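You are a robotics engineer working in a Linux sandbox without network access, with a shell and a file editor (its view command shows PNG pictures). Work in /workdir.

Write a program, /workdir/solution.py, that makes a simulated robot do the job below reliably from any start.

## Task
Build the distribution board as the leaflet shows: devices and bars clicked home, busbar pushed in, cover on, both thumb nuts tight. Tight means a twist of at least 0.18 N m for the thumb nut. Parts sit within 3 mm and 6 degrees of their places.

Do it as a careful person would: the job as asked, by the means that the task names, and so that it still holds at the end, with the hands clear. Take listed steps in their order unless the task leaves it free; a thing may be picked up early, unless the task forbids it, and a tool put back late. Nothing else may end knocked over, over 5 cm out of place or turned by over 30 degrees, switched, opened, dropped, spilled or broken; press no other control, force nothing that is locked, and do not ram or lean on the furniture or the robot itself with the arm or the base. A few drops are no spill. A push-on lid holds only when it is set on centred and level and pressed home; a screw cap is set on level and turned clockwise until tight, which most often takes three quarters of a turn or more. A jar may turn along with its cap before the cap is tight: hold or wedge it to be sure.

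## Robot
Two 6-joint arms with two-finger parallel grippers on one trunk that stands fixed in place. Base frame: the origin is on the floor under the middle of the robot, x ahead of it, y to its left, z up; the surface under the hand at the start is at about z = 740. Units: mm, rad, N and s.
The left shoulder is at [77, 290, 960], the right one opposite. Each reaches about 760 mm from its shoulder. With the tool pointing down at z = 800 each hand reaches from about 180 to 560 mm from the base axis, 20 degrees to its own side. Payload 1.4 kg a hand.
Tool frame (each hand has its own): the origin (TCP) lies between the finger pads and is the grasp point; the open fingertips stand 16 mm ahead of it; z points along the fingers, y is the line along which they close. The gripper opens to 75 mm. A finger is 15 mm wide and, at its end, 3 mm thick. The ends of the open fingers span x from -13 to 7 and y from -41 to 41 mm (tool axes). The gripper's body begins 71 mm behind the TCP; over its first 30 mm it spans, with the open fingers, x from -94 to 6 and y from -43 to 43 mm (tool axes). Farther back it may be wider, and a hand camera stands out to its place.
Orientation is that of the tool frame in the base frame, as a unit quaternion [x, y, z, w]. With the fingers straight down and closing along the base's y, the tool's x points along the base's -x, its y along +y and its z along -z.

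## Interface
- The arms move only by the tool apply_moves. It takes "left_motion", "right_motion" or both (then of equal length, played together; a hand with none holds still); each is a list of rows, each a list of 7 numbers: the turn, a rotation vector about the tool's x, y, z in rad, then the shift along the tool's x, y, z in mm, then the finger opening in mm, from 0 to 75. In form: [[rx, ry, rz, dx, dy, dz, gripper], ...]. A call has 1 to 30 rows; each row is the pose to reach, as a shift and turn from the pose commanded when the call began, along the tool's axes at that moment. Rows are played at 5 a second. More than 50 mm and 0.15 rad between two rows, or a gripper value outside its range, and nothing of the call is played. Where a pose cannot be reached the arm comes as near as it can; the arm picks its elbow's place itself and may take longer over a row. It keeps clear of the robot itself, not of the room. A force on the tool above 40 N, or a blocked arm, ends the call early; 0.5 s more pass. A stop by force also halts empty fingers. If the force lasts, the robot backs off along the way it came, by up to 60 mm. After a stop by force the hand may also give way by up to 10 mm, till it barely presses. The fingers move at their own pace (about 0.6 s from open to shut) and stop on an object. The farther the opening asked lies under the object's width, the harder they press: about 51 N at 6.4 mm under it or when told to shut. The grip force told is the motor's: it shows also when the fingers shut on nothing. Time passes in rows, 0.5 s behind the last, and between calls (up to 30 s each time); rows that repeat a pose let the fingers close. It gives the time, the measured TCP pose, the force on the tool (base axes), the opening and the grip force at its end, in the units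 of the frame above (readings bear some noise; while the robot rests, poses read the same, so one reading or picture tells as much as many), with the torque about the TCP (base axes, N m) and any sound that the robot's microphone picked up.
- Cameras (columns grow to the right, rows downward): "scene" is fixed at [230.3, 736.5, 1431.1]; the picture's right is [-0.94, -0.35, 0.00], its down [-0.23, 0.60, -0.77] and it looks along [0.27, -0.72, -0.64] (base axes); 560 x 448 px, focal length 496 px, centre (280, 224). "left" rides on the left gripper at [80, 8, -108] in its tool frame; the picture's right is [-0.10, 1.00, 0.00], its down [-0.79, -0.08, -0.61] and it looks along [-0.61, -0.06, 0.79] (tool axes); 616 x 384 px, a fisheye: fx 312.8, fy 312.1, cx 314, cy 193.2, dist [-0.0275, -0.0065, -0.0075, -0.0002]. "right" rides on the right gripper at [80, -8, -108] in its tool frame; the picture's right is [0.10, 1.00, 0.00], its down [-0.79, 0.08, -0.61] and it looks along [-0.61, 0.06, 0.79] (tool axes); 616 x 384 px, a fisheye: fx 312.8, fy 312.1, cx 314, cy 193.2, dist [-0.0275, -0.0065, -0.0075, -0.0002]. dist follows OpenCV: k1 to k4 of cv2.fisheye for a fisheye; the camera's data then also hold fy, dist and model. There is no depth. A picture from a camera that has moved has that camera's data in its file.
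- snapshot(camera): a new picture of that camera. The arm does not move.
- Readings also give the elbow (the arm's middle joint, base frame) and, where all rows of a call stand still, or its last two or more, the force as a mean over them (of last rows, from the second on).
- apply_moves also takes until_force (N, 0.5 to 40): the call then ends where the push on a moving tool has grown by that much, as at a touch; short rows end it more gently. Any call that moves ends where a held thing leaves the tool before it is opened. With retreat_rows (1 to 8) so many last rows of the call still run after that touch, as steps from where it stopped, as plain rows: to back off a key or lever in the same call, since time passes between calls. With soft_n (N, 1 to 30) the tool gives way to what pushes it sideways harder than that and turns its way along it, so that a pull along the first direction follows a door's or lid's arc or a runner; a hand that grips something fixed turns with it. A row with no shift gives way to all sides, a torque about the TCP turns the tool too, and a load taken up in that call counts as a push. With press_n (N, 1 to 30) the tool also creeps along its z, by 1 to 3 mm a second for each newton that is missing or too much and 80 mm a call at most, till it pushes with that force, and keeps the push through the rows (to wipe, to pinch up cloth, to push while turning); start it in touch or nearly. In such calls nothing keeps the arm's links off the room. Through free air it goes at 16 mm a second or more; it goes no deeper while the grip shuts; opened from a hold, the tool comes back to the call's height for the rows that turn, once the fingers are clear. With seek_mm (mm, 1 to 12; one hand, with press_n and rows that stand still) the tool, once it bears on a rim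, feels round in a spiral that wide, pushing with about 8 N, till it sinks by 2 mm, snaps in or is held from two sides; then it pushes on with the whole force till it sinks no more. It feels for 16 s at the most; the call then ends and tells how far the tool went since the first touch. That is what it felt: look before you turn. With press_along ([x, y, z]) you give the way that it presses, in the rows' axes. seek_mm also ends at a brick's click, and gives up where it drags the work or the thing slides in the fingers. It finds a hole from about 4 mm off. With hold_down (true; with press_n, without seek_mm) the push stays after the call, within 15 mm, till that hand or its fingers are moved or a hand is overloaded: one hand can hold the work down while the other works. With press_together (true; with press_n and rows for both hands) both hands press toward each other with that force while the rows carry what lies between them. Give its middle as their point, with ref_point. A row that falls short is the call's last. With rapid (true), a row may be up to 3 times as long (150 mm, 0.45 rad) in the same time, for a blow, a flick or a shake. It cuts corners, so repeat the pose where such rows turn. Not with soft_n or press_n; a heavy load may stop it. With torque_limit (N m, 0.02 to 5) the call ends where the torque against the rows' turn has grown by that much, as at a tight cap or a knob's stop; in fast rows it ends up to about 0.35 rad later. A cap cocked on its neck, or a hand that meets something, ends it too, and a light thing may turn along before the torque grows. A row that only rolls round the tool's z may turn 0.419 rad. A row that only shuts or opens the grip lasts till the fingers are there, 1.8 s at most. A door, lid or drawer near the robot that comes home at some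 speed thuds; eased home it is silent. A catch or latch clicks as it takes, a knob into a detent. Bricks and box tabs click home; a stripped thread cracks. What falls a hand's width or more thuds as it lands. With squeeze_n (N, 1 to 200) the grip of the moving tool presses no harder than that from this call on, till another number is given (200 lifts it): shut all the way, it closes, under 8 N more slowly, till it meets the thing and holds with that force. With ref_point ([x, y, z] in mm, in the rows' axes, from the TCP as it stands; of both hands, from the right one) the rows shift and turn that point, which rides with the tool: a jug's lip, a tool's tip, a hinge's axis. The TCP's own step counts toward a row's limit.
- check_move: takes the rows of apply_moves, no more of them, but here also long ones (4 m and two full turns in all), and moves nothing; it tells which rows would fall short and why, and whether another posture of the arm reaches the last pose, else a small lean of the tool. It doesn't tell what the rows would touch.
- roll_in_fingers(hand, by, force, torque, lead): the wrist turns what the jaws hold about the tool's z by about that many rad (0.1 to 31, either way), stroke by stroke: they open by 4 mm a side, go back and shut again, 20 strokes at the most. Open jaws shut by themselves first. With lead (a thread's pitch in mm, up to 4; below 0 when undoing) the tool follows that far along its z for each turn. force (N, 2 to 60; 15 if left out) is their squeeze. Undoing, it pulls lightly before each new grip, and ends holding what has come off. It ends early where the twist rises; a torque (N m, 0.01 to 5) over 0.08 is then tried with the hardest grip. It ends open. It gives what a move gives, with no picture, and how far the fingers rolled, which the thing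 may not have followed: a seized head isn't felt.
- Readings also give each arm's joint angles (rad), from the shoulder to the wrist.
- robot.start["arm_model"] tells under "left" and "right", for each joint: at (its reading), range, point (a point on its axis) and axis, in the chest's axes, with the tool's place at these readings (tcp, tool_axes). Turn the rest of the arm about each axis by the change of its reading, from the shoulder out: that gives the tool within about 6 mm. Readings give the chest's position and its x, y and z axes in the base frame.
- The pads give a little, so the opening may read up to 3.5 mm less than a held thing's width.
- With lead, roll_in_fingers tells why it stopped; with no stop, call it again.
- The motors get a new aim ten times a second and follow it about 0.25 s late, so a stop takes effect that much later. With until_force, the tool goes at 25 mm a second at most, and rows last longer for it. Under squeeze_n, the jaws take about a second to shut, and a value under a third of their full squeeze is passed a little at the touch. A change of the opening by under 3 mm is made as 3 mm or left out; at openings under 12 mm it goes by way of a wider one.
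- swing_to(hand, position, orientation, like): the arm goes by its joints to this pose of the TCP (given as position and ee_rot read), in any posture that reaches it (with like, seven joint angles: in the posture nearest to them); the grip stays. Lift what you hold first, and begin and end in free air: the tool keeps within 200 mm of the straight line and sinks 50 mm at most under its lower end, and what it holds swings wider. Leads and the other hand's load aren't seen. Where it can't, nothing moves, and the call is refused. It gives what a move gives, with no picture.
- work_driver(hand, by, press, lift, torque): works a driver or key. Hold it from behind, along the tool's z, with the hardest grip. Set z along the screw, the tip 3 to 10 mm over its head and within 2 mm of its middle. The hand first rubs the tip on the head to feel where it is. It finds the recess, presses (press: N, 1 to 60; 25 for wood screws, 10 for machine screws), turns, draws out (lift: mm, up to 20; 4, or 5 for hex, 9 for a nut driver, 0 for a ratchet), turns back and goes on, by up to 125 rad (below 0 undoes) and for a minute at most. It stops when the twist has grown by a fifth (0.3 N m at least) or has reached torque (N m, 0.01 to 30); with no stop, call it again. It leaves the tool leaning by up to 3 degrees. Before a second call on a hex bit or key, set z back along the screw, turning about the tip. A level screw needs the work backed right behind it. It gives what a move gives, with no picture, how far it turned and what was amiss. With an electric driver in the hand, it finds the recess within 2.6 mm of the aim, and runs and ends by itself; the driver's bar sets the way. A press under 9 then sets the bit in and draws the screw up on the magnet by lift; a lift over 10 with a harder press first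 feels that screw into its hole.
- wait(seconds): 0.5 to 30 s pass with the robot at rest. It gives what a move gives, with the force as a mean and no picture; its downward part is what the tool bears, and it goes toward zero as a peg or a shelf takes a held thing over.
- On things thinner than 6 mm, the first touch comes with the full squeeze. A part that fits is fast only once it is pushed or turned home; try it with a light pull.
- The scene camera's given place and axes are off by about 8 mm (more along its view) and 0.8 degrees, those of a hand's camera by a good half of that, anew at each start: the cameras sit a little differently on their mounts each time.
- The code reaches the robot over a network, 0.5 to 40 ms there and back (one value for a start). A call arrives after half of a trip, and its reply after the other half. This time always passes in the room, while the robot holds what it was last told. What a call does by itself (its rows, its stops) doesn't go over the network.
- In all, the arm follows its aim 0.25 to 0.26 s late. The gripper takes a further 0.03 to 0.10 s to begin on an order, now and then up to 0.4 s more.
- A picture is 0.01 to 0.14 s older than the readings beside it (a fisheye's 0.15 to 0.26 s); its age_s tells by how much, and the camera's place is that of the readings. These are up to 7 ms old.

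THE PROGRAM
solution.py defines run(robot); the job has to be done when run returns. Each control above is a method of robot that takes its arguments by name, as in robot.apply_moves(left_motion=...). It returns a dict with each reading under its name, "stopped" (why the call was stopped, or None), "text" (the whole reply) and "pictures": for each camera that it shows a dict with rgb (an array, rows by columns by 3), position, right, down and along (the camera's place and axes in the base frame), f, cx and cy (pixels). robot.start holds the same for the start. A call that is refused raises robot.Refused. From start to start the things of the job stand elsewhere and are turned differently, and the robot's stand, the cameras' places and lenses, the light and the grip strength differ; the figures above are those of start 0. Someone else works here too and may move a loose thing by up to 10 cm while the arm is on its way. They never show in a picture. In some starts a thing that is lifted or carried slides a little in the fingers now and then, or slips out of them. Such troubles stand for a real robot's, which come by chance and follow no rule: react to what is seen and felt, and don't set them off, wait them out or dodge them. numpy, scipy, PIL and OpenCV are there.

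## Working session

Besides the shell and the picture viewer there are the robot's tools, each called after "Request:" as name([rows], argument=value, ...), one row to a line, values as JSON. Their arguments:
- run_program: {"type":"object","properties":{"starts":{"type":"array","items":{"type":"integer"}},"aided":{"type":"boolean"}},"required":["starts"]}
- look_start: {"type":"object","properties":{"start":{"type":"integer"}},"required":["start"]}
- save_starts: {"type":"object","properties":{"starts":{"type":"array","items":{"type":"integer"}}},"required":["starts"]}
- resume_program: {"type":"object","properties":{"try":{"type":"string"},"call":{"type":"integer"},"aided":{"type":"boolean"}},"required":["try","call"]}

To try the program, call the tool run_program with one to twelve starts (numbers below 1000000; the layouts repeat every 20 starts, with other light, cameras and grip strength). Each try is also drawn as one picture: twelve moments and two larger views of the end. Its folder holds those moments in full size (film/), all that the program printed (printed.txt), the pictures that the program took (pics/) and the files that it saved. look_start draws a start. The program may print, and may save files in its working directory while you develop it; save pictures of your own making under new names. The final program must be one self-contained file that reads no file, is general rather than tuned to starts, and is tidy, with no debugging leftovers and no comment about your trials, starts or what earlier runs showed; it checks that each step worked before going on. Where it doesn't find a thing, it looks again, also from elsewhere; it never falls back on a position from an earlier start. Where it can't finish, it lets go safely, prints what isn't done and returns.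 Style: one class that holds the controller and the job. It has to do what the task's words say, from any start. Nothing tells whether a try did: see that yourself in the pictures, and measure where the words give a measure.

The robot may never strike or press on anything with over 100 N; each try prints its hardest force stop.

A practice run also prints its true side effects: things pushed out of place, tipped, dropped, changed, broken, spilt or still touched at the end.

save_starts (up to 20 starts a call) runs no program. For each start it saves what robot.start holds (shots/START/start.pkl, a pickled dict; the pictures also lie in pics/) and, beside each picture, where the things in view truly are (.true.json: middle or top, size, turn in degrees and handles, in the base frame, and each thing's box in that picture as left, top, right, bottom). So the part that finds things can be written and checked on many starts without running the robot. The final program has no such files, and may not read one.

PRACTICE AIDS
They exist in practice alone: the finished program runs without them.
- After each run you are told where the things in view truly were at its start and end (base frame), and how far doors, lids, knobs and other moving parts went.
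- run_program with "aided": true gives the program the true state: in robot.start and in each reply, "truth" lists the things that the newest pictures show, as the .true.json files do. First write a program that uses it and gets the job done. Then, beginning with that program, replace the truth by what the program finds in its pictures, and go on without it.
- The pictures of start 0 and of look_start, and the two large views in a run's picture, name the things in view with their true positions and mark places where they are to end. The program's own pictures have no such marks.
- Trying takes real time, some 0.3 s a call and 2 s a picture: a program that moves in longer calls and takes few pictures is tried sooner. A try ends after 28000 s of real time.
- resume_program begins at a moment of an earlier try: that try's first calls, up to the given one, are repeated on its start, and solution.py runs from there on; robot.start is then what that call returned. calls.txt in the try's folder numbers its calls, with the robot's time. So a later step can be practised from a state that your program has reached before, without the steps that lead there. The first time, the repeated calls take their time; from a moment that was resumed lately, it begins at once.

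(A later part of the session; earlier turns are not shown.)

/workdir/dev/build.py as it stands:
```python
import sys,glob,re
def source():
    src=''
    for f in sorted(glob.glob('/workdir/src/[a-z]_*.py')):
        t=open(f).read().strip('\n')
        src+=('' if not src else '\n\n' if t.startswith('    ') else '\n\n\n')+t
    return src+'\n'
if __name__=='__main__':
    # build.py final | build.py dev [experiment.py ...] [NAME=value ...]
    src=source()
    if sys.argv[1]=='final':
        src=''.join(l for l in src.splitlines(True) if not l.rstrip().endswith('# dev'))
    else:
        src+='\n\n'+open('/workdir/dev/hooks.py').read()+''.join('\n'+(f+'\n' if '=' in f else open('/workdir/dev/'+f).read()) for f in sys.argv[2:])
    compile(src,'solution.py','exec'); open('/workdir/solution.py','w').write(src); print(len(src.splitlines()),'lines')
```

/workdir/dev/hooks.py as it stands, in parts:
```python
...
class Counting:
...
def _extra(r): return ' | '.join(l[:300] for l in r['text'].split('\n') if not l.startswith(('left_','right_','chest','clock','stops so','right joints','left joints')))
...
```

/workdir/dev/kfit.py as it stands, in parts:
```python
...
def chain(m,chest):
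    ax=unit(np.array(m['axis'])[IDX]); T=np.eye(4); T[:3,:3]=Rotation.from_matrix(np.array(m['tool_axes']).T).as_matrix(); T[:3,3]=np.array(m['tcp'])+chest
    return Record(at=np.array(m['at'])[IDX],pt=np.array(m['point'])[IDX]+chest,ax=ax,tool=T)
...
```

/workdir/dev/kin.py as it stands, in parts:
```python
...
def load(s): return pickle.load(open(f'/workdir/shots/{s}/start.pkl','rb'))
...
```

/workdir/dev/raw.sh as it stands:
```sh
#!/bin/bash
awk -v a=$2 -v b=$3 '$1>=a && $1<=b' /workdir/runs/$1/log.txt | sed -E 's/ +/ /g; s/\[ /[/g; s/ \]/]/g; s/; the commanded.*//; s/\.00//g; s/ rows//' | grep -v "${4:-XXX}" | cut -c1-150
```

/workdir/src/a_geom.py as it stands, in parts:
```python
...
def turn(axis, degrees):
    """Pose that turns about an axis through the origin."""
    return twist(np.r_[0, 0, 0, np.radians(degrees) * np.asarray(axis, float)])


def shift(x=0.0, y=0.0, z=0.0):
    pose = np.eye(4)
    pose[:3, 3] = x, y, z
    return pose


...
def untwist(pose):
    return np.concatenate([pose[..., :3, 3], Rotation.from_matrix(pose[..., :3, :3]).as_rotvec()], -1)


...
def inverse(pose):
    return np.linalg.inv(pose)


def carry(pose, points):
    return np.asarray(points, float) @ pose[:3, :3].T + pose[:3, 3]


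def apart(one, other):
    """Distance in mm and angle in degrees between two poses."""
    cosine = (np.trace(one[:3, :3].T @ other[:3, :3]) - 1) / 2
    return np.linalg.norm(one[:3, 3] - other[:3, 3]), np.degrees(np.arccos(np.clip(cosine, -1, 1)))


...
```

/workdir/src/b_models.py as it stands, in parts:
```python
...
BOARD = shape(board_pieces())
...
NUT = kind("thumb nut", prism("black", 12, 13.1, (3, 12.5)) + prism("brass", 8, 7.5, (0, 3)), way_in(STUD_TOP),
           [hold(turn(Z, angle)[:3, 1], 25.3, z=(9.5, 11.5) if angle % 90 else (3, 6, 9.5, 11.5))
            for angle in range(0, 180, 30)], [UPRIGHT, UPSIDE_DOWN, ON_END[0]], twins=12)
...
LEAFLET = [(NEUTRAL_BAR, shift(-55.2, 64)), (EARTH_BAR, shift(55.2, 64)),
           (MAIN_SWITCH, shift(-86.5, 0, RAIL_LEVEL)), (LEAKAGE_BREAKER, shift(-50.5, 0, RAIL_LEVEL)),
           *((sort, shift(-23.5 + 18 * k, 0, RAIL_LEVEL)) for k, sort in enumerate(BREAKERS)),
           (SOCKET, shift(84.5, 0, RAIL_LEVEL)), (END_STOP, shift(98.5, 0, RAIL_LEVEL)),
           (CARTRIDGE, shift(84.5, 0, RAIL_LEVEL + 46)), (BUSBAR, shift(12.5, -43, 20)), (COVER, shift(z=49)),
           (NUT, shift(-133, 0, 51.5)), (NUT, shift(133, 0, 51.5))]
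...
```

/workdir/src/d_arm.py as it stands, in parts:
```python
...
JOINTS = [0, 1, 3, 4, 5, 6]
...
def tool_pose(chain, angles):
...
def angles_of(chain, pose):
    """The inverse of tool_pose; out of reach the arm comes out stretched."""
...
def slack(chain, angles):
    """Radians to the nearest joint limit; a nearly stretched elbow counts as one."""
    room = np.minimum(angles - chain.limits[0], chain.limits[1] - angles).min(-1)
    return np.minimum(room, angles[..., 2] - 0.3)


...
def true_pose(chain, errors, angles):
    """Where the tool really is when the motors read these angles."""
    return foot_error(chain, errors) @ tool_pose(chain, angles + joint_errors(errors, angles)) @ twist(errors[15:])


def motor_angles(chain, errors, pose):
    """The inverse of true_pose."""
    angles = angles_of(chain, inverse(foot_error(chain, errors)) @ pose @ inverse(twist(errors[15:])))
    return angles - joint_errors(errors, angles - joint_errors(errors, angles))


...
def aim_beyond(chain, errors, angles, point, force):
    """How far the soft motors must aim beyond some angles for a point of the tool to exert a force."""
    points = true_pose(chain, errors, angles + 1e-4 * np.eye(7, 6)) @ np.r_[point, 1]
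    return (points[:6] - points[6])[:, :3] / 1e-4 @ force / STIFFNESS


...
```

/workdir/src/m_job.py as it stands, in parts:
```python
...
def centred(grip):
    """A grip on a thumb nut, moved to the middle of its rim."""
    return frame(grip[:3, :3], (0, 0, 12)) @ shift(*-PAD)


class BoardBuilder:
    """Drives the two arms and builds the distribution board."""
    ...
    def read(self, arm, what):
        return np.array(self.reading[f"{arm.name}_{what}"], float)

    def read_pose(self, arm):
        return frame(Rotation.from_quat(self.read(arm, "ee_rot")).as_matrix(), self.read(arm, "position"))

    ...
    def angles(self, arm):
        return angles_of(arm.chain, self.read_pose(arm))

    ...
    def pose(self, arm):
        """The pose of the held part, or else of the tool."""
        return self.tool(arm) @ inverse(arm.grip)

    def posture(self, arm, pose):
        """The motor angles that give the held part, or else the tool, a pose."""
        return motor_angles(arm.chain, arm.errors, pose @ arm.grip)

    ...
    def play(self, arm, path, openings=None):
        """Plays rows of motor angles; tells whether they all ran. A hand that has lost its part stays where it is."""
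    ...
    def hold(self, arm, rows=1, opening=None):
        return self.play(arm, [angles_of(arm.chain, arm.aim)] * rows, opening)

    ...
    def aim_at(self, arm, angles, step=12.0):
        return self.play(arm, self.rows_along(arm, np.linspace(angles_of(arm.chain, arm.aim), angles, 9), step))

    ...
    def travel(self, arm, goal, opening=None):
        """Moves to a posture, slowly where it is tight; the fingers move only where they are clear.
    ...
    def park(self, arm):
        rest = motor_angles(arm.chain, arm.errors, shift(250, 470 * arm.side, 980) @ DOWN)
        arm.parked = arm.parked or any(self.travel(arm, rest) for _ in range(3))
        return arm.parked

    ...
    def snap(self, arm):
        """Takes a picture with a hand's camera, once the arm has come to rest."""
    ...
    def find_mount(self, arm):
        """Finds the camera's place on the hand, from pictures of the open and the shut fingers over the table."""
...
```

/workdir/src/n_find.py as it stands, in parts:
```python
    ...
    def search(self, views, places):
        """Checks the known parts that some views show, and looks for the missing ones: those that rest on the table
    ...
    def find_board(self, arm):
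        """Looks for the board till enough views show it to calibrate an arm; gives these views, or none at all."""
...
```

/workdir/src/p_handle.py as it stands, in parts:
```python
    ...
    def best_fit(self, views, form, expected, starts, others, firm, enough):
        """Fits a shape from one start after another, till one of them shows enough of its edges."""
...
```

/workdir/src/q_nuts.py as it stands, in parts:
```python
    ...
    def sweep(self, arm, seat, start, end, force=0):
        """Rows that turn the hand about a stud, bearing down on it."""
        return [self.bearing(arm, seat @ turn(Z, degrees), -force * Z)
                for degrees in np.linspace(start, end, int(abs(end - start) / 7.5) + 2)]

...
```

```bash
cd /workdir && bash dev/raw.sh 040_start312 1331 1346 | cut -c1-125;  bash dev/raw.sh 040_start312 1402 1416 | cut -c1-125; cat > /tmp/q.py <<'E'
import sys; sys.path.insert(0,'/workdir/dev')
import pickle, glob, numpy as np
np.set_printoptions(precision=2,suppress=True,linewidth=200)
from lib import *
for f in sorted(glob.glob('/workdir/runs/040_start312/v1[2-6]*.pkl')):
    d=pickle.load(open(f,'rb'))
    if 1300<d['clock']<1330:
        print(f[-8:],d['clock'],d['held'],d['hand'],d['angles'],slack(d['chain'],d['angles'])); print(d['grip'])
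        seat=d['board']@LEAFLET[-2][1]
        for s in LEAFLET[-2][0].twins:
            tool=seat@s@d['grip']; t0=true_pose(d['chain'],d['errors'],d['angles'])
            if apart(tool,t0)[1]<10:
                for deg in (70,50,30,0,-20,-40,-50,-60,-65): 
                    a=motor_angles(d['chain'],d['errors'],seat@s@turn(Z,deg)@centred(d['grip'])); print(deg,a,round(float(slack(d['chain'],a)),2))
E
python /tmp/q.py
```

```text
1332.1 #1115 r 7 [493.4 -3.6 823.3] err [8.3 6.3 13.3] F [2.4 1.6 1.5] w 23.10 g 59.40 
1332.1 NUT step 52 -52 [-1.99 -0.87 -0.14 0.89] 0 23.1 
1333.1 #1116 r 2 [488.6 -6.7 817.3] err [2.3 0.9 5.1] F [1.3 -0.5 0.] w 23.10 g 59 
1333.1 NUT step 65 -65 [5.13 -3.21 -8.64 0.76] -0.02 23.1 
1338.5 #1117 r 24 [494.5 -3.7 818.1] err [-3.5 1.3 3.1] F [3.4 1.2 -0.4] w 35.10 g 0 
1339.8 #1118 r 3 [500. 0.7 827.7] err [2. 5.7 12.7] F [1.9 1.1 3.8] w 22.80 g 58.60 
1341.9 #1119 r 8 [499.5 -1.5 823.2] err [13.7 12. 25.8] F [-2.7 -1.8 5.1] w 22.80 g 58.90 
1341.9 NUT step 117 18 [-0.37 5.99 11.65 0.91] 0.04 22.8 
1343.9 #1120 r 7 [498.5 -4.1 826.6] err [13.9 6.8 25.7] F [-1.7 -0.7 5.3] w 22.80 g 58.80 
1343.9 NUT step 169 -34 [-1.18 4.76 11.97 0.68] 0.04 22.8 
1345.5 #1121 r 5 [494.1 -8.9 824.6] err [6.8 -2.5 18.8] F [-0.1 1.6 6.1] w 22.80 g 59.10 
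1345.5 NUT step 200 -65 [5.1 3.11 5.35 0.86] -0.02 22.8 
1402.9 #1143 r 3 [500.3 -2.1 815.5] err [2.3 2.9 0.5] F [4.4 1.8 1.8] w 23.10 g 58.80 
1405.1 #1144 r 8 [498.3 -4.5 811.3] err [12.5 9. 13.9] F [-1.1 0.2 -0.1] w 23.10 g 58.90 
1405.1 NUT step 792 18 [0.81 2.74 -0.54 0.79] 0.02 23.1 
1407.0 #1145 r 7 [496.5 -4.1 814.2] err [11.9 6.8 13.3] F [0.2 1.2 1.6] w 23.10 g 59 
1407.0 NUT step 844 -34 [-1.05 2.44 -0.71 0.79] 0.03 23.1 
1408.7 #1146 r 5 [491. -8.1 810.1] err [3.7 -1.7 4.3] F [-1.9 -2.3 0.4] w 23.10 g 58.50 
1408.7 NUT step 875 -65 [6.45 -0.24 -9.53 0.26] 0.02 23.1 
1414.2 #1147 r 24 [495. -4.3 817.4] err [-3. 0.7 2.4] F [1.3 0.7 2.3] w 35.10 g 0.10 
1415.6 #1148 r 3 [495.9 -0. 830.] err [-2.1 5. 15.] F [-0.4 -0.2 3.] w 0 g 44.40 
1415.6 LOST thumb nut 0.0 25.30
v139.pkl 1302.8 None right [-0.16  0.69  1.43  1.04  0.48 -1.43] 0.624707969618379
[[1. 0. 0. 0.]
 [0. 1. 0. 0.]
 [0. 0. 1. 0.]
 [0. 0. 0. 1.]]
v140.pkl 1314.0 thumb nut right [ 0.61  0.85  0.96  0.89 -0.06  0.03] 0.6626000259740108
[[ 0.   -1.    0.   -0.  ]
 [-0.87  0.    0.5  -5.02]
 [-0.5  -0.   -0.87 18.84]
 [ 0.    0.    0.    1.  ]]
70 [ 0.53  1.2   0.38  1.46  0.45 -1.22] 0.08
50 [ 0.54  1.01  0.75  1.11  0.36 -0.83] 0.45
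30 [ 0.57  0.92  0.94  0.9   0.21 -0.47] 0.64
0 [ 0.61  0.88  1.02  0.8  -0.07  0.04] 0.72
-20 [ 0.65  0.91  0.96  0.87 -0.26  0.37] 0.66
-40 [ 0.67  0.98  0.81  1.05 -0.42  0.73] 0.51
-50 [ 0.69  1.04  0.68  1.19 -0.48  0.92] 0.38
-60 [ 0.69  1.13  0.5   1.37 -0.52  1.12] 0.2
-65 [ 0.7   1.2   0.37  1.48 -0.54  1.22] 0.07
```

```bash
cd /workdir && cat > dev/strokes.py <<'E'
import sys; sys.path.insert(0,'/workdir/dev')
import pickle, glob, re, numpy as np
np.set_printoptions(precision=2,suppress=True,linewidth=200)
from lib import *
rows=[]
for f in sorted(g for a in sys.argv[1:] for g in glob.glob('/workdir/runs/%s*/log.txt'%a)):
    L=open(f).read().splitlines(); view=None; cur=None
    for i,l in enumerate(L):
        w=l.split()
        if len(w)>2 and w[2]=='view': view=int(w[3])
        if w[1:3]==['NUT','ends']:
            d=pickle.load(open(f[:-7]+'v%03d.pkl'%view,'rb')); t0=true_pose(d['chain'],d['errors'],d['angles'])
            seat=min((d['board']@LEAFLET[k][1]@s for k in(-2,-1) for s in NUT.twins),key=lambda p:sum(apart(p@d['grip'],t0)))
            el=[motor_angles(d['chain'],d['errors'],seat@turn(Z,g)@centred(d['grip']))[2] for g in np.linspace(int(w[3]),int(w[4]),21)]
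            cur=[f[14:26],w[3],w[4],np.degrees(np.arccos(-d['grip'][2,2])),el[0],max(el),el[-1],[]]; rows.append(cur)
        if cur and w[1:3]==['NUT','step']:
            v=np.array(re.search(r'\[(.*?)\]',l).group(1).split(),float); cur[-1].append(v)
for r in sorted(rows,key=lambda r:min(r[4],r[6])):
    v=np.array(r[-1]); 
    if len(v): print('%s %4s %4s lean %2.0f elbow %.2f %.2f %.2f'%tuple(r[:7]),'xy %.1f z %.0f..%.0f'%(np.hypot(v[:,0],v[:,1]).max(),v[:,2].min(),v[:,2].max()))
E
python dev/strokes.py 039 040 036 | awk 'NR<=22 || NR%6==0'
```

```text
040_start312   70  -65 lean 30 elbow 0.38 1.02 0.37 xy 10.8 z -13..12
040_start323   80 -100 lean 30 elbow 0.76 1.35 0.37 xy 2.8 z -1..1
039_start311   25  -65 lean 35 elbow 1.09 1.15 0.39 xy 2.8 z -1..2
039_start305   70 -110 lean 15 elbow 0.68 0.83 0.45 xy 2.1 z -1..2
040_start318   70 -110 lean 20 elbow 0.83 1.08 0.45 xy 2.4 z -1..1
036_start278   70 -110 lean 20 elbow 0.82 1.06 0.46 xy 3.6 z -1..2
036_start258   70 -110 lean 20 elbow 0.83 1.07 0.47 xy 3.0 z -1..2
040_start320   70 -110 lean 20 elbow 0.83 1.08 0.49 xy 2.4 z -1..3
040_start314   65 -115 lean 30 elbow 1.09 1.49 0.53 xy 4.5 z -1..2
039_start304  140  -85 lean 10 elbow 0.54 0.55 0.55 xy 4.6 z -2..-0
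039_start303  115 -110 lean 15 elbow 0.54 0.86 0.56 xy 3.0 z -1..2
039_start300   70 -110 lean 15 elbow 0.76 0.90 0.62 xy 2.9 z -2..2
039_start310   75 -105 lean 15 elbow 0.79 0.92 0.63 xy 3.6 z -1..2
036_start279   95  -85 lean 35 elbow 1.06 1.66 0.63 xy 2.3 z -1..1
036_start259   95  -85 lean 35 elbow 1.06 1.66 0.64 xy 3.1 z -1..2
040_start319   95  -85 lean 35 elbow 1.06 1.66 0.64 xy 4.0 z -1..2
039_start311  150  -75 lean 10 elbow 0.67 0.70 0.68 xy 3.2 z -2..0
039_start310   90  -90 lean 30 elbow 1.21 1.61 0.74 xy 4.2 z -1..1
040_start321   90 -135 lean 10 elbow 0.79 0.80 0.79 xy 3.6 z -2..0
039_start301   90 -135 lean 10 elbow 0.79 0.80 0.80 xy 3.4 z -1..1
040_start319   90 -135 lean 10 elbow 0.82 0.82 0.81 xy 4.3 z -2..1
036_start259   90 -135 lean 10 elbow 0.82 0.82 0.81 xy 8.1 z -2..-1
036_start279   90 -135 lean 10 elbow 0.82 0.82 0.82 xy 4.4 z -2..-0
039_start306   85 -140 lean 10 elbow 0.85 0.86 0.86 xy 4.3 z -3..-1
039_start307  125 -100 lean 15 elbow 0.89 1.13 0.90 xy 6.5 z -1..2
040_start314   80 -100 lean 15 elbow 1.05 1.17 0.92 xy 2.5 z -1..1
039_start307   65 -115 lean 15 elbow 1.07 1.18 0.95 xy 2.6 z -2..2
040_start315   85  -95 lean 15 elbow 1.07 1.19 0.98 xy 3.2 z -2..1
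040_start318   80 -100 lean 15 elbow 1.19 1.28 1.07 xy 3.6 z -2..1
```

```bash
cd /workdir && cat > dev/elbow.py <<'E'
def run(robot):
    b=BoardBuilder(Counting(robot))
    for arm in b.arms: b.park(arm)
    for arm in b.arms:
        s=-arm.side
        j0=b.read(arm,'joint angles')[JOINTS]; a0=b.angles(arm)
        print(arm.name,'links',arm.chain.links,arm.chain.wrist,arm.chain.lead)
        for k,e in enumerate((1.0,0.6,0.45,0.37,0.3,0.2)):
            q=np.array([0.3*s,0.95+(0.37-e)/2,e,1.48+(0.37-e)/2,-0.54*s,1.22*s])
            b.travel(arm,q) if k==0 else b.aim_at(arm,q)
            b.hold(arm,2)
            print(e,'mine-cmd',b.angles(arm)-q,'joints',b.read(arm,'joint angles')[JOINTS],'err',untwist(inverse(arm.aim)@b.read_pose(arm))*[1,1,1,57,57,57],_extra(b.reading))
        b.aim_at(arm,np.array([0.3*s,0.6,1.0,1.2,-0.54*s,1.22*s])); b.park(arm)
E
python dev/build.py dev elbow.py
```

```text
2477 lines
```

Request:
run_program(starts=[312], aided=true)

```text
start 312: the program ran to its end; ended at 37 s after 30 calls; force stops 0; side effects: none; picture: runs/041_start312/film.png
truly, at the start (base frame, mm): comb busbar middle [638.0, -38.0, 747.0], turned -99.0 degrees; board cover middle [619.0, -477.0, 751.0], turned -13.0 degrees; main switch middle [670.0, 149.0, 758.0], turned -36.0 degrees; earth leakage breaker middle [548.0, 127.0, 777.0], turned -85.0 degrees; circuit breaker middle [441.0, 268.0, 777.0], turned -82.0 degrees; circuit breaker middle [495.0, 73.0, 777.0], turned -96.0 degrees; circuit breaker middle [451.0, 127.0, 777.0], turned -97.0 degrees; circuit breaker middle [347.0, 188.0, 777.0], turned -92.0 degrees; circuit breaker middle [439.0, 186.0, 777.0], turned -60.0 degrees; circuit breaker middle [630.0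, 63.0, 777.0], turned -76.0 degrees; arrester socket middle [366.0, -186.0, 749.0], turned 108.0 degrees; end stop middle [634.0, -284.0, 745.0], turned 118.0 degrees; arrester cartridge middle [363.0, -98.0, 747.0], turned 3.0 degrees; neutral bar middle [626.0, -196.0, 747.0], turned 59.0 degrees; earth bar middle [302.0, -46.0, 747.0], turned -173.0 degrees; thumb nut middle [568.0, -334.0, 746.0], turned 52.0 degrees
truly, at the end (base frame, mm): comb busbar middle [638.0, -38.0, 747.0], turned -99.0 degrees; board cover middle [619.0, -477.0, 751.0], turned -13.0 degrees; main switch middle [670.0, 149.0, 758.0], turned -36.0 degrees; earth leakage breaker middle [548.0, 127.0, 777.0], turned -85.0 degrees; circuit breaker middle [441.0, 268.0, 777.0], turned -82.0 degrees; circuit breaker middle [495.0, 73.0, 777.0], turned -96.0 degrees; circuit breaker middle [451.0, 127.0, 777.0], turned -97.0 degrees; circuit breaker middle [347.0, 188.0, 777.0], turned -92.0 degrees; circuit breaker middle [439.0, 186.0, 777.0], turned -60.0 degrees; circuit breaker middle [630.0, 63.0, 777.0], turned -76.0 degrees; arrester socket middle [366.0, -186.0, 749.0], turned 108.0 degrees; end stop middle [634.0, -284.0, 745.0], turned 118.0 degrees; arrester cartridge middle [363.0, -98.0, 747.0], turned 3.0 degrees; neutral bar middle [626.0, -196.0, 747.0], turned 59.0 degrees; earth bar middle [302.0, -46.0, 747.0], turned -173.0 degrees; thumb nut middle [568.0, -334.0, 746.0], turned 52.0 degrees
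right links [264.05 252.21  73.97] [ -43.97   -0.05 -166.27] 20.02823007656943
1.0 mine-cmd [ 0.01 -0.01  0.01  0.    0.    0.  ] joints [0.31 0.62 1.25 0.92 2.11 1.22] err [ 0.36  0.3  -2.51 -0.18  0.01 -0.01] 
0.6 mine-cmd [ 0.   -0.01  0.01 -0.01  0.   -0.  ] joints [0.3  0.82 0.85 1.12 2.11 1.22] err [ 0.08  0.8  -3.32 -0.51 -0.02  0.02] 
0.45 mine-cmd [ 0.   -0.01  0.01 -0.01  0.   -0.  ] joints [0.3  0.9  0.7  1.19 2.11 1.22] err [-1.94  2.28 -4.39 -0.89 -0.09  0.19] 
0.37 mine-cmd [ 0.   -0.01  0.02 -0.01  0.   -0.  ] joints [0.3  0.93 0.64 1.22 2.11 1.22] err [ 0.19  0.13 -1.89 -0.37  0.06 -0.08] 
0.3 mine-cmd [ 0.   -0.02  0.03 -0.02  0.   -0.  ] joints [0.3  0.96 0.57 1.26 2.11 1.22] err [-1.37  0.87 -3.5  -0.65 -0.06  0.06] 
0.2 mine-cmd [ 0.   -0.03  0.06 -0.03  0.   -0.01] joints [0.3  1.01 0.49 1.3  2.11 1.22] err [ 0.78 -1.46 -1.58 -0.2   0.06 -0.4 ] 
left links [264.02 252.21  73.94] [ -44.     -0.   -166.37] 20.057168294652175
1.0 mine-cmd [-0.   -0.01 -0.    0.01 -0.   -0.  ] joints [0.3  0.62 1.24 0.93 2.11 1.22] err [-1.58 -0.19 -2.34  0.18 -0.03 -0.25] 
0.6 mine-cmd [-0.   -0.   -0.01 -0.   -0.   -0.  ] joints [0.3  0.83 0.83 1.12 2.11 1.22] err [-1.45 -2.64 -1.9   0.57 -0.11 -0.36] 
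0.45 mine-cmd [ 0.   -0.    0.   -0.01 -0.   -0.  ] joints [0.3  0.9  0.7  1.19 2.11 1.22] err [-2.05 -1.58 -0.98  0.44 -0.16 -0.42] 
0.37 mine-cmd [-0.   -0.01  0.01 -0.01  0.   -0.  ] joints [0.3  0.94 0.62 1.23 2.11 1.22] err [-0.84 -1.64 -0.76  0.44 -0.16 -0.42] 
0.3 mine-cmd [ 0.   -0.    0.01 -0.01  0.   -0.  ] joints [0.3  0.98 0.55 1.26 2.11 1.22] err [-0.87 -0.88  0.48  0.21 -0.13 -0.29] 
0.2 mine-cmd [-0.   -0.02  0.01 -0.01  0.   -0.  ] joints [0.3  1.02 0.45 1.31 2.11 1.22] err [-5.33 -3.25 -6.79  1.12 -0.43 -0.83]
```

```bash
cd /workdir && cat > /tmp/q.py <<'E'
import sys; sys.path.insert(0,'/workdir/dev')
import pickle, glob, numpy as np
np.set_printoptions(precision=2,suppress=True,linewidth=200)
from lib import *
d=pickle.load(open('/workdir/runs/040_start312/v140.pkl','rb')); c,e=d['chain'],d['errors']
print(np.degrees(e[:9]),e[9:12],np.degrees(e[12:15]),e[15:18],np.degrees(e[18:]))
t0=true_pose(c,e,d['angles'])
seat=min((d['board']@LEAFLET[-2][1]@s for s in NUT.twins),key=lambda p:sum(apart(p@d['grip'],t0)))
g=centred(d['grip'])
for deg in (70,60,45,18,-34,-50,-60,-65):
    P=seat@turn(Z,deg); a=motor_angles(c,e,P@g); b=a+aim_beyond(c,e,a,carry(inverse(g),(0,0,0)),-3*Z)
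    print(deg,a,tool_pose(c,a)[:3,3],tool_pose(c,b)[:3,3],'roundtrip',untwist(inverse(P@g)@true_pose(c,e,angles_of(c,tool_pose(c,a))))[:3], angles_of(c,tool_pose(c,b))-b)
E
python /tmp/q.py; bash dev/raw.sh 040_start312 1313 1318 | cut -c1-120 | head -8
```

```text
[ 1.01 -0.13  0.01 -4.54  2.51  1.27  0.13  0.36 -0.27] [-4.8  -1.82  3.25] [-0.16  0.03  0.  ] [ 1.35  0.69 -0.53] [ 0.19 -0.05 -0.04]
70 [ 0.53  1.2   0.38  1.46  0.45 -1.22] [498.    -4.08 813.27] [492.61  -9.83 800.13] roundtrip [-0. -0.  0.] [ 0.  0.  0. -0. -0.  0.]
60 [ 0.53  1.08  0.61  1.26  0.41 -1.02] [497.72  -4.39 812.24] [490.98 -10.75 798.76] roundtrip [-0. -0.  0.] [ 0.  0.  0. -0. -0.  0.]
45 [ 0.55  0.98  0.81  1.04  0.32 -0.74] [497.23  -4.74 811.11] [488.81 -11.76 797.1 ] roundtrip [-0. -0.  0.] [-0.  0. -0. -0. -0.  0.]
18 [ 0.58  0.89  0.99  0.83  0.1  -0.26] [496.08  -5.09 810.36] [485.77 -12.65 795.59] roundtrip [-0. -0.  0.] [ 0.  0. -0. -0. -0.  0.]
-34 [ 0.67  0.95  0.87  0.99 -0.37  0.62] [494.17  -4.2  813.35] [484.47 -10.07 799.15] roundtrip [-0.  0.  0.] [-0.  0. -0. -0.  0. -0.]
-50 [ 0.69  1.04  0.68  1.19 -0.48  0.92] [494.08  -3.42 815.25] [485.52  -7.96 801.58] roundtrip [-0.  0.  0.] [ 0.  0.  0. -0.  0. -0.]
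-60 [ 0.69  1.13  0.5   1.37 -0.52  1.12] [494.21  -2.82 816.59] [486.57  -6.37 803.23] roundtrip [-0.  0.  0.] [ 0.  0.  0. -0.  0. -0.]
-65 [ 0.7   1.2   0.37  1.48 -0.54  1.22] [494.33  -2.49 817.29] [487.22  -5.49 804.08] roundtrip [-0.  0.  0.] [ 0.  0.  0. -0.  0. -0.]
1313.3 #1092 r 13 [495.6 -3.7 840.9] err [0. 1.2 4.1] F [-0.3 -0.5 0.6] w 23.40 g 59.10 
1314.0 #1093 r 1 [495.7 -4.7 840.4] err [0.1 0.2 3.6] F [0.8 -0.1 0.7] w 23.40 g 58.80 
1314.0 #1094 view 140 right
1314.0 grip 0.55 35.50 [0.12 0.04 -0.64 -0. -0.18 0.02]
1314.0 local board 0.53 647.50 [0.79 0.06 1.4 0.16 0.12 -0.06]
1315.3 #1095 r 1 [494.6 -5. 834.3] err [-1. -0.3 1.5] F [1. 0.1 -0.5] w 23.40 g 59.10 
1316.1 #1096 r 1 [494.1 -4.3 834.1] err [0.5 -0.7 2.3] F [0.3 -0.9 0.4] w 23.40 g 59.30 
1316.1 servo [0.48 -0.61 2.36] [-0.05 0.42 0.26]
```

```bash
cd /workdir && cat > dev/elbow.py <<'E'
def run(robot):
    b=BoardBuilder(Counting(robot))
    for arm in b.arms: b.park(arm)
    arm=b.arms[0]; b.find_mount(arm); b.find_board(arm)
    d=pickle.load(open('/workdir/runs/040_start312/v140.pkl','rb')); t0=true_pose(d['chain'],d['errors'],d['angles'])
    seat=shift(z=25)@min((b.board@LEAFLET[-2][1]@s for s in NUT.twins),key=lambda p:sum(apart(p@d['grip'],t0)))
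    g=centred(d['grip']); b.unsure=False
    b.travel(arm,b.posture(arm,seat@g),35); arm.grip=g; spin=0
    for deg in (0,-34,-52,-65,0,45,60,70,18,-34,-65):
        b.play(arm,b.sweep(arm,seat,spin,deg)); spin=deg
        err=lambda:untwist(inverse(seat@turn(Z,deg))@b.pose(arm))*[1,1,1,57,57,57]
        e0=err(); v=b.snap(arm); e1=err()
        fit=b.best_fit([v],BOARD,None,[shift(x,y)@b.board for x in(0,-6,6) for y in (0,-6,6)],[],None,0.5)
        true=b.board@inverse(fit.pose)@b.pose(arm)
        print(deg,'el %.2f'%b.angles(arm)[2],e0[:3].round(1),e1[:3].round(1),'score %.2f'%fit.score,'true-model',(true-b.pose(arm))[:3,3].round(1),(untwist(true@inverse(b.pose(arm)))[3:]*57).round(1))
E
python dev/build.py dev elbow.py
```

```text
2479 lines
```

Request:
run_program(starts=[312], aided=true)

```text
start 312: the program ran to its end; ended at 67 s after 71 calls; force stops 0; side effects: none; picture: runs/042_start312/film.png
truly, at the start (base frame, mm): comb busbar middle [638.0, -38.0, 747.0], turned -99.0 degrees; board cover middle [619.0, -477.0, 751.0], turned -13.0 degrees; main switch middle [670.0, 149.0, 758.0], turned -36.0 degrees; earth leakage breaker middle [548.0, 127.0, 777.0], turned -85.0 degrees; circuit breaker middle [441.0, 268.0, 777.0], turned -82.0 degrees; circuit breaker middle [495.0, 73.0, 777.0], turned -96.0 degrees; circuit breaker middle [451.0, 127.0, 777.0], turned -97.0 degrees; circuit breaker middle [347.0, 188.0, 777.0], turned -92.0 degrees; circuit breaker middle [439.0, 186.0, 777.0], turned -60.0 degrees; circuit breaker middle [630.0, 63.0, 777.0], turned -76.0 degrees; arrester socket middle [366.0, -186.0, 749.0], turned 108.0 degrees; end stop middle [634.0, -284.0, 745.0], turned 118.0 degrees;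 arrester cartridge middle [363.0, -98.0, 747.0], turned 3.0 degrees; neutral bar middle [626.0, -196.0, 747.0], turned 59.0 degrees; earth bar middle [302.0, -46.0, 747.0], turned -173.0 degrees; thumb nut middle [568.0, -334.0, 746.0], turned 52.0 degrees
truly, at the end (base frame, mm): comb busbar middle [638.0, -38.0, 747.0], turned -99.0 degrees; board cover middle [619.0, -477.0, 751.0], turned -13.0 degrees; main switch middle [670.0, 149.0, 758.0], turned -36.0 degrees; earth leakage breaker middle [548.0, 127.0, 777.0], turned -85.0 degrees; circuit breaker middle [441.0, 268.0, 777.0], turned -82.0 degrees; circuit breaker middle [495.0, 73.0, 777.0], turned -96.0 degrees; circuit breaker middle [451.0, 127.0, 777.0], turned -97.0 degrees; circuit breaker middle [347.0, 188.0, 777.0], turned -92.0 degrees; circuit breaker middle [439.0, 186.0, 777.0], turned -60.0 degrees; circuit breaker middle [630.0, 63.0, 777.0], turned -76.0 degrees; arrester socket middle [366.0, -186.0, 749.0], turned 108.0 degrees; end stop middle [634.0, -284.0, 745.0], turned 118.0 degrees; arrester cartridge middle [363.0, -98.0, 747.0], turned 3.0 degrees; neutral bar middle [626.0, -196.0, 747.0], turned 59.0 degrees; earth bar middle [302.0, -46.0, 747.0], turned -173.0 degrees; thumb nut middle [568.0, -334.0, 746.0], turned 52.0 degrees
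0 el 0.97 [-0.2  0.3  2.2] [-0.2  0.3  2.2] score 0.59 true-model [-0.6  0.6  0.4] [ 0.3 -0.   0.1]
-34 el 0.83 [-0.2 -1.   1.1] [-0.1 -0.9  1.3] score 0.69 true-model [ 0.6 -0.8 -0.6] [0.  0.  0.1]
-52 el 0.58 [ 0.4 -0.3  1.4] [0.4 0.2 1.6] score 0.67 true-model [ 0.2 -0.6 -0.3] [ 0.1  0.1 -0.1]
-65 el 0.21 [ 3.8 -1.2 -4.2] [  4.9  -1.5 -16.1] score 0.61 true-model [-2.9 -3.8 -1.6] [-0.1 -0.1 -0.1]
0 el 0.98 [-0.5 -5.8 -7.8] [-0.7 -4.7 -6.9] score 0.61 true-model [-1.3  0.6  0.4] [ 0.2 -0.   0.3]
45 el 0.77 [-0.4  0.5  1.4] [-0.4  0.8  1.8] score 0.60 true-model [-0.9  0.2  1.3] [ 0.2  0.1 -0. ]
60 el 0.55 [-0.7  0.9  1.9] [-0.5  0.9  2.2] score 0.56 true-model [-1.5  0.4  0.6] [-0.   0.5  0.3]
70 el 0.25 [-4.  -0.2 -3.8] [ -5.6  -0.9 -16.2] score 0.54 true-model [-5.7 -2.5 -0.7] [-0.2  0.5  0.2]
18 el 0.97 [-1.2 -4.4 -8.6] [-2.1 -4.5 -6.9] score 0.57 true-model [ 0.4 -1.   0.4] [0.4 0.1 0.2]
-34 el 0.82 [-0.4  0.   2.2] [-0.3  0.1  2.2] score 0.69 true-model [ 0.4 -0.7 -0.2] [ 0.1 -0.1  0. ]
-65 el 0.22 [  6.6  -2.8 -10.1] [  5.   -1.6 -15.8] score 0.60 true-model [-3.5 -3.2 -1.3] [-0.1  0.   0.1]
```

```bash
cd /workdir && tail -42 runs/042_start312/log.txt | grep -v view | sed -E 's/ +/ /g; s/ w .* g [0-9.]+//' | cut -c1-260; grep -c "out of reach" runs/040_start3*/log.txt | tr '\n' ' ' | sed 's/runs.040_start//g; s/.log.txt//g'
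```

```text
33.2 #30 r 2 rows [495.7 -4.6 838.2] err [0.1 0.3 2.1] F [0.1 0.3 0.3] 
34.0 #31 r 1 rows [495.7 -4.6 838.2] err [0.1 0.3 2.1] F [ 0. -0.1 -0.8] 
35.9 #33 r 6 rows [493.6 -3.9 839.7] err [-1. 0.1 1. ] F [-1.4 -1.7 0.2] 
36.6 #34 r 1 rows [493.7 -4. 839.9] err [-0.9 0. 1.2] F [-0.9 -1.1 -0.2] 
38.1 #36 r 4 rows [494.2 -3.5 842.4] err [-0.4 -0.4 1.5] F [-2.5 -1.7 -0.9] 
38.9 #37 r 1 rows [494.6 -3.6 842.5] err [ 0. -0.5 1.6] F [-0.2 0.3 1.1] 
40.2 #39 r 3 rows [492. -4.6 838.9] err [-2.9 -2.3 -3.9] F [ 2.2 1.3 -0.1] 
41.0 #40 r 1 rows [492.6 -4.5 829.1] err [ -2.3 -2.2 -13.7] F [ 2. 2.2 -0.5] 
41.7 #41 r 1 rows [491.4 -5.2 827.3] err [ -3.5 -2.9 -15.5] F [3. 1.9 0. ] 
42.4 #42 r 1 rows [491.4 -5.1 827.4] err [ -3.5 -2.8 -15.4] F [ 1.8 2. -0.3] 
45.1 #44 r 10 rows [490.7 -7.3 828.8] err [-4.9 -2.4 -7.3] F [0. 0.9 0.2] 
45.9 #45 r 1 rows [491.4 -6.6 829.5] err [-4.2 -1.7 -6.6] F [-1.3 -0.8 0.1] 
46.6 #46 r 1 rows [491.5 -6.6 829.6] err [-4.1 -1.7 -6.5] F [-1.3 -0.6 -0.9] 
48.9 #48 r 8 rows [497.2 -4.3 837.7] err [-0.3 0.5 1.3] F [-0.6 0.3 0.5] 
49.6 #49 r 1 rows [497.3 -4. 838. ] err [-0.2 0.8 1.6] F [-0.2 -0.4 0.2] 
51.2 #51 r 4 rows [497.3 -3.7 839.4] err [-0.7 0.8 1.8] F [-2.6 -1.9 -1.1] 
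52.0 #52 r 1 rows [497.4 -3.7 839.6] err [-0.6 0.8 2. ] F [-0.2 -1. -0.2] 
53.2 #54 r 3 rows [494.7 -5. 835.2] err [-3.6 -0.8 -3.4] F [ 0.7 -0.4 0.4] 
54.0 #55 r 1 rows [494.6 -5.1 824.8] err [ -3.7 -0.9 -13.8] F [3.4 1.2 0.2] 
54.7 #56 r 1 rows [493.5 -5.9 823. ] err [ -4.8 -1.7 -15.6] F [ 2.9 2.2 -0.6] 
55.4 #57 r 1 rows [493.5 -5.9 823.1] err [ -4.8 -1.7 -15.5] F [ 2.7 1.3 -0.4] 
57.7 #59 r 8 rows [492.8 -7.4 827.5] err [-3.6 -2.4 -8.2] F [ 0.6 0.6 -0.8] 
58.5 #60 r 1 rows [489.9 -8.7 826.2] err [-6.5 -3.7 -9.5] F [-2.3 -1.1 -0.3] 
59.2 #61 r 1 rows [492. -6.9 829. ] err [-4.4 -1.9 -6.7] F [-0.5 -0.6 -1. ] 
59.9 #62 r 1 rows [492.1 -6.9 829.1] err [-4.3 -1.9 -6.6] F [-0.9 0.2 0.2] 
62.2 #64 r 8 rows [494.6 -3.7 840.8] err [-0. 0.3 2.1] F [ 2.2 -0.3 0.6] 
63.0 #65 r 1 rows [494.7 -3.8 840.8] err [0.1 0.2 2.1] F [-0.2 -0.3 0.5] 
65.1 #67 r 6 rows [489.4 -5.9 833.4] err [-5.5 -3.6 -9.4] F [-0.2 0.1 0.1] 
65.8 #68 r 1 rows [492.1 -4.1 829.6] err [ -2.8 -1.8 -13.2] F [ 2.9 2. -0.5] 
66.6 #69 r 1 rows [491.3 -5.2 827.6] err [ -3.6 -2.9 -15.2] F [ 2.7 1.2 -0.3] 
67.3 #70 r 1 rows [491.3 -5.2 827.6] err [ -3.6 -2.9 -15.2] F [ 3.1 1.6 -0.4] 
312:0 313:0 314:0 315:1 316:0 317:0 318:0 319:0 320:0 321:0 322:0 323:0 
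```

```bash
cd /workdir && cat > dev/elbow.py <<'E'
def run(robot):
    b=BoardBuilder(Counting(robot))
    for arm in b.arms: b.park(arm)
    arm=b.arms[0]
    d=pickle.load(open('/workdir/runs/040_start312/v140.pkl','rb')); t0=true_pose(d['chain'],d['errors'],d['angles'])
    arm.errors=d['errors']; b.board=d['board']
    seat=min((b.board@LEAFLET[-2][1]@s for s in NUT.twins),key=lambda p:sum(apart(p@d['grip'],t0)))
    g=centred(d['grip']); b.unsure=False
    b.travel(arm,b.posture(arm,shift(z=25)@seat@g),50); arm.grip=g; spin=0
    for deg,f in ((0,0),(-34,3),(-65,3),(70,0),(18,3),(-52,3),(-65,3),(-68,0),(-70,0),(0,0)):
        path=b.sweep(arm,seat,spin,deg,f); b.play(arm,path[1:]); spin=deg
        out=[]
        for k in range(2):
            out+=[(b.read_pose(arm)-arm.aim)[:3,3].round(1),round(b.read(arm,'joint angles')[3]-0.25,2)]; b.hold(arm,2)
        print(deg,f,'cmd el %.2f'%path[-1][2],*out)
E
python dev/build.py dev elbow.py
```

```text
2479 lines
```

Request:
run_program(starts=[312], aided=true)

```text
start 312: the program ran to its end; ended at 43 s after 33 calls; force stops 0; side effects: none; picture: runs/043_start312/film.png
truly, at the start (base frame, mm): comb busbar middle [638.0, -38.0, 747.0], turned -99.0 degrees; board cover middle [619.0, -477.0, 751.0], turned -13.0 degrees; main switch middle [670.0, 149.0, 758.0], turned -36.0 degrees; earth leakage breaker middle [548.0, 127.0, 777.0], turned -85.0 degrees; circuit breaker middle [441.0, 268.0, 777.0], turned -82.0 degrees; circuit breaker middle [495.0, 73.0, 777.0], turned -96.0 degrees; circuit breaker middle [451.0, 127.0, 777.0], turned -97.0 degrees; circuit breaker middle [347.0, 188.0, 777.0], turned -92.0 degrees; circuit breaker middle [439.0, 186.0, 777.0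], turned -60.0 degrees; circuit breaker middle [630.0, 63.0, 777.0], turned -76.0 degrees; arrester socket middle [366.0, -186.0, 749.0], turned 108.0 degrees; end stop middle [634.0, -284.0, 745.0], turned 118.0 degrees; arrester cartridge middle [363.0, -98.0, 747.0], turned 3.0 degrees; neutral bar middle [626.0, -196.0, 747.0], turned 59.0 degrees; earth bar middle [302.0, -46.0, 747.0], turned -173.0 degrees; thumb nut middle [568.0, -334.0, 746.0], turned 52.0 degrees
truly, at the end (base frame, mm): comb busbar middle [638.0, -38.0, 747.0], turned -99.0 degrees; board cover middle [619.0, -477.0, 751.0], turned -13.0 degrees; main switch middle [670.0, 149.0, 758.0], turned -36.0 degrees; earth leakage breaker middle [548.0, 127.0, 777.0], turned -85.0 degrees; circuit breaker middle [441.0, 268.0, 777.0], turned -82.0 degrees; circuit breaker middle [495.0, 73.0, 777.0], turned -96.0 degrees; circuit breaker middle [451.0, 127.0, 777.0], turned -97.0 degrees; circuit breaker middle [347.0, 188.0, 777.0], turned -92.0 degrees; circuit breaker middle [439.0, 186.0, 777.0], turned -60.0 degrees; circuit breaker middle [630.0, 63.0, 777.0], turned -76.0 degrees; arrester socket middle [366.0, -186.0, 749.0], turned 108.0 degrees; end stop middle [634.0, -284.0, 745.0], turned 118.0 degrees; arrester cartridge middle [363.0, -98.0, 747.0], turned 3.0 degrees; neutral bar middle [626.0, -196.0, 747.0], turned 59.0 degrees; earth bar middle [302.0, -46.0, 747.0], turned -173.0 degrees; thumb nut middle [568.0, -334.0, 746.0], turned 52.0 degrees
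0 0 cmd el 1.02 [-1.2  1.   2.4] 1.02 [-1.1  1.   2.7] 1.02
-34 3 cmd el 0.88 [ 0.4 -0.6  3.1] 0.89 [ 0.2 -0.2  3.1] 0.89
-65 3 cmd el 0.38 [ 0.1 -0.8  2. ] 0.38 [-0.6 -0.6  0.2] 0.39
70 0 cmd el 0.38 [-3.2 -0.2 -1.1] 0.4 [-1.1  0.6  0.1] 0.39
18 3 cmd el 1.01 [ 2.   6.8 -0.6] 1.0 [ 1.9  6.6 -1. ] 1.0
-52 3 cmd el 0.66 [0.8 0.9 2.8] 0.64 [1.2 0.7 3.2] 0.64
-65 3 cmd el 0.38 [-0.4 -0.5  1.3] 0.36 [0.6 0.9 1.7] 0.36
-68 0 cmd el 0.26 [-0.2 -0.   3.3] 0.31 [-0.4 -0.1  3. ] 0.31
-70 0 cmd el 0.14 [-4.2 -2.8 -3.8] 0.16 [-3.7 -2.3 -9.8] 0.16
0 0 cmd el 1.02 [ -9.9  -4.7 -12. ] 1.04 [-6.4 -2.6 -8.1] 1.03
```

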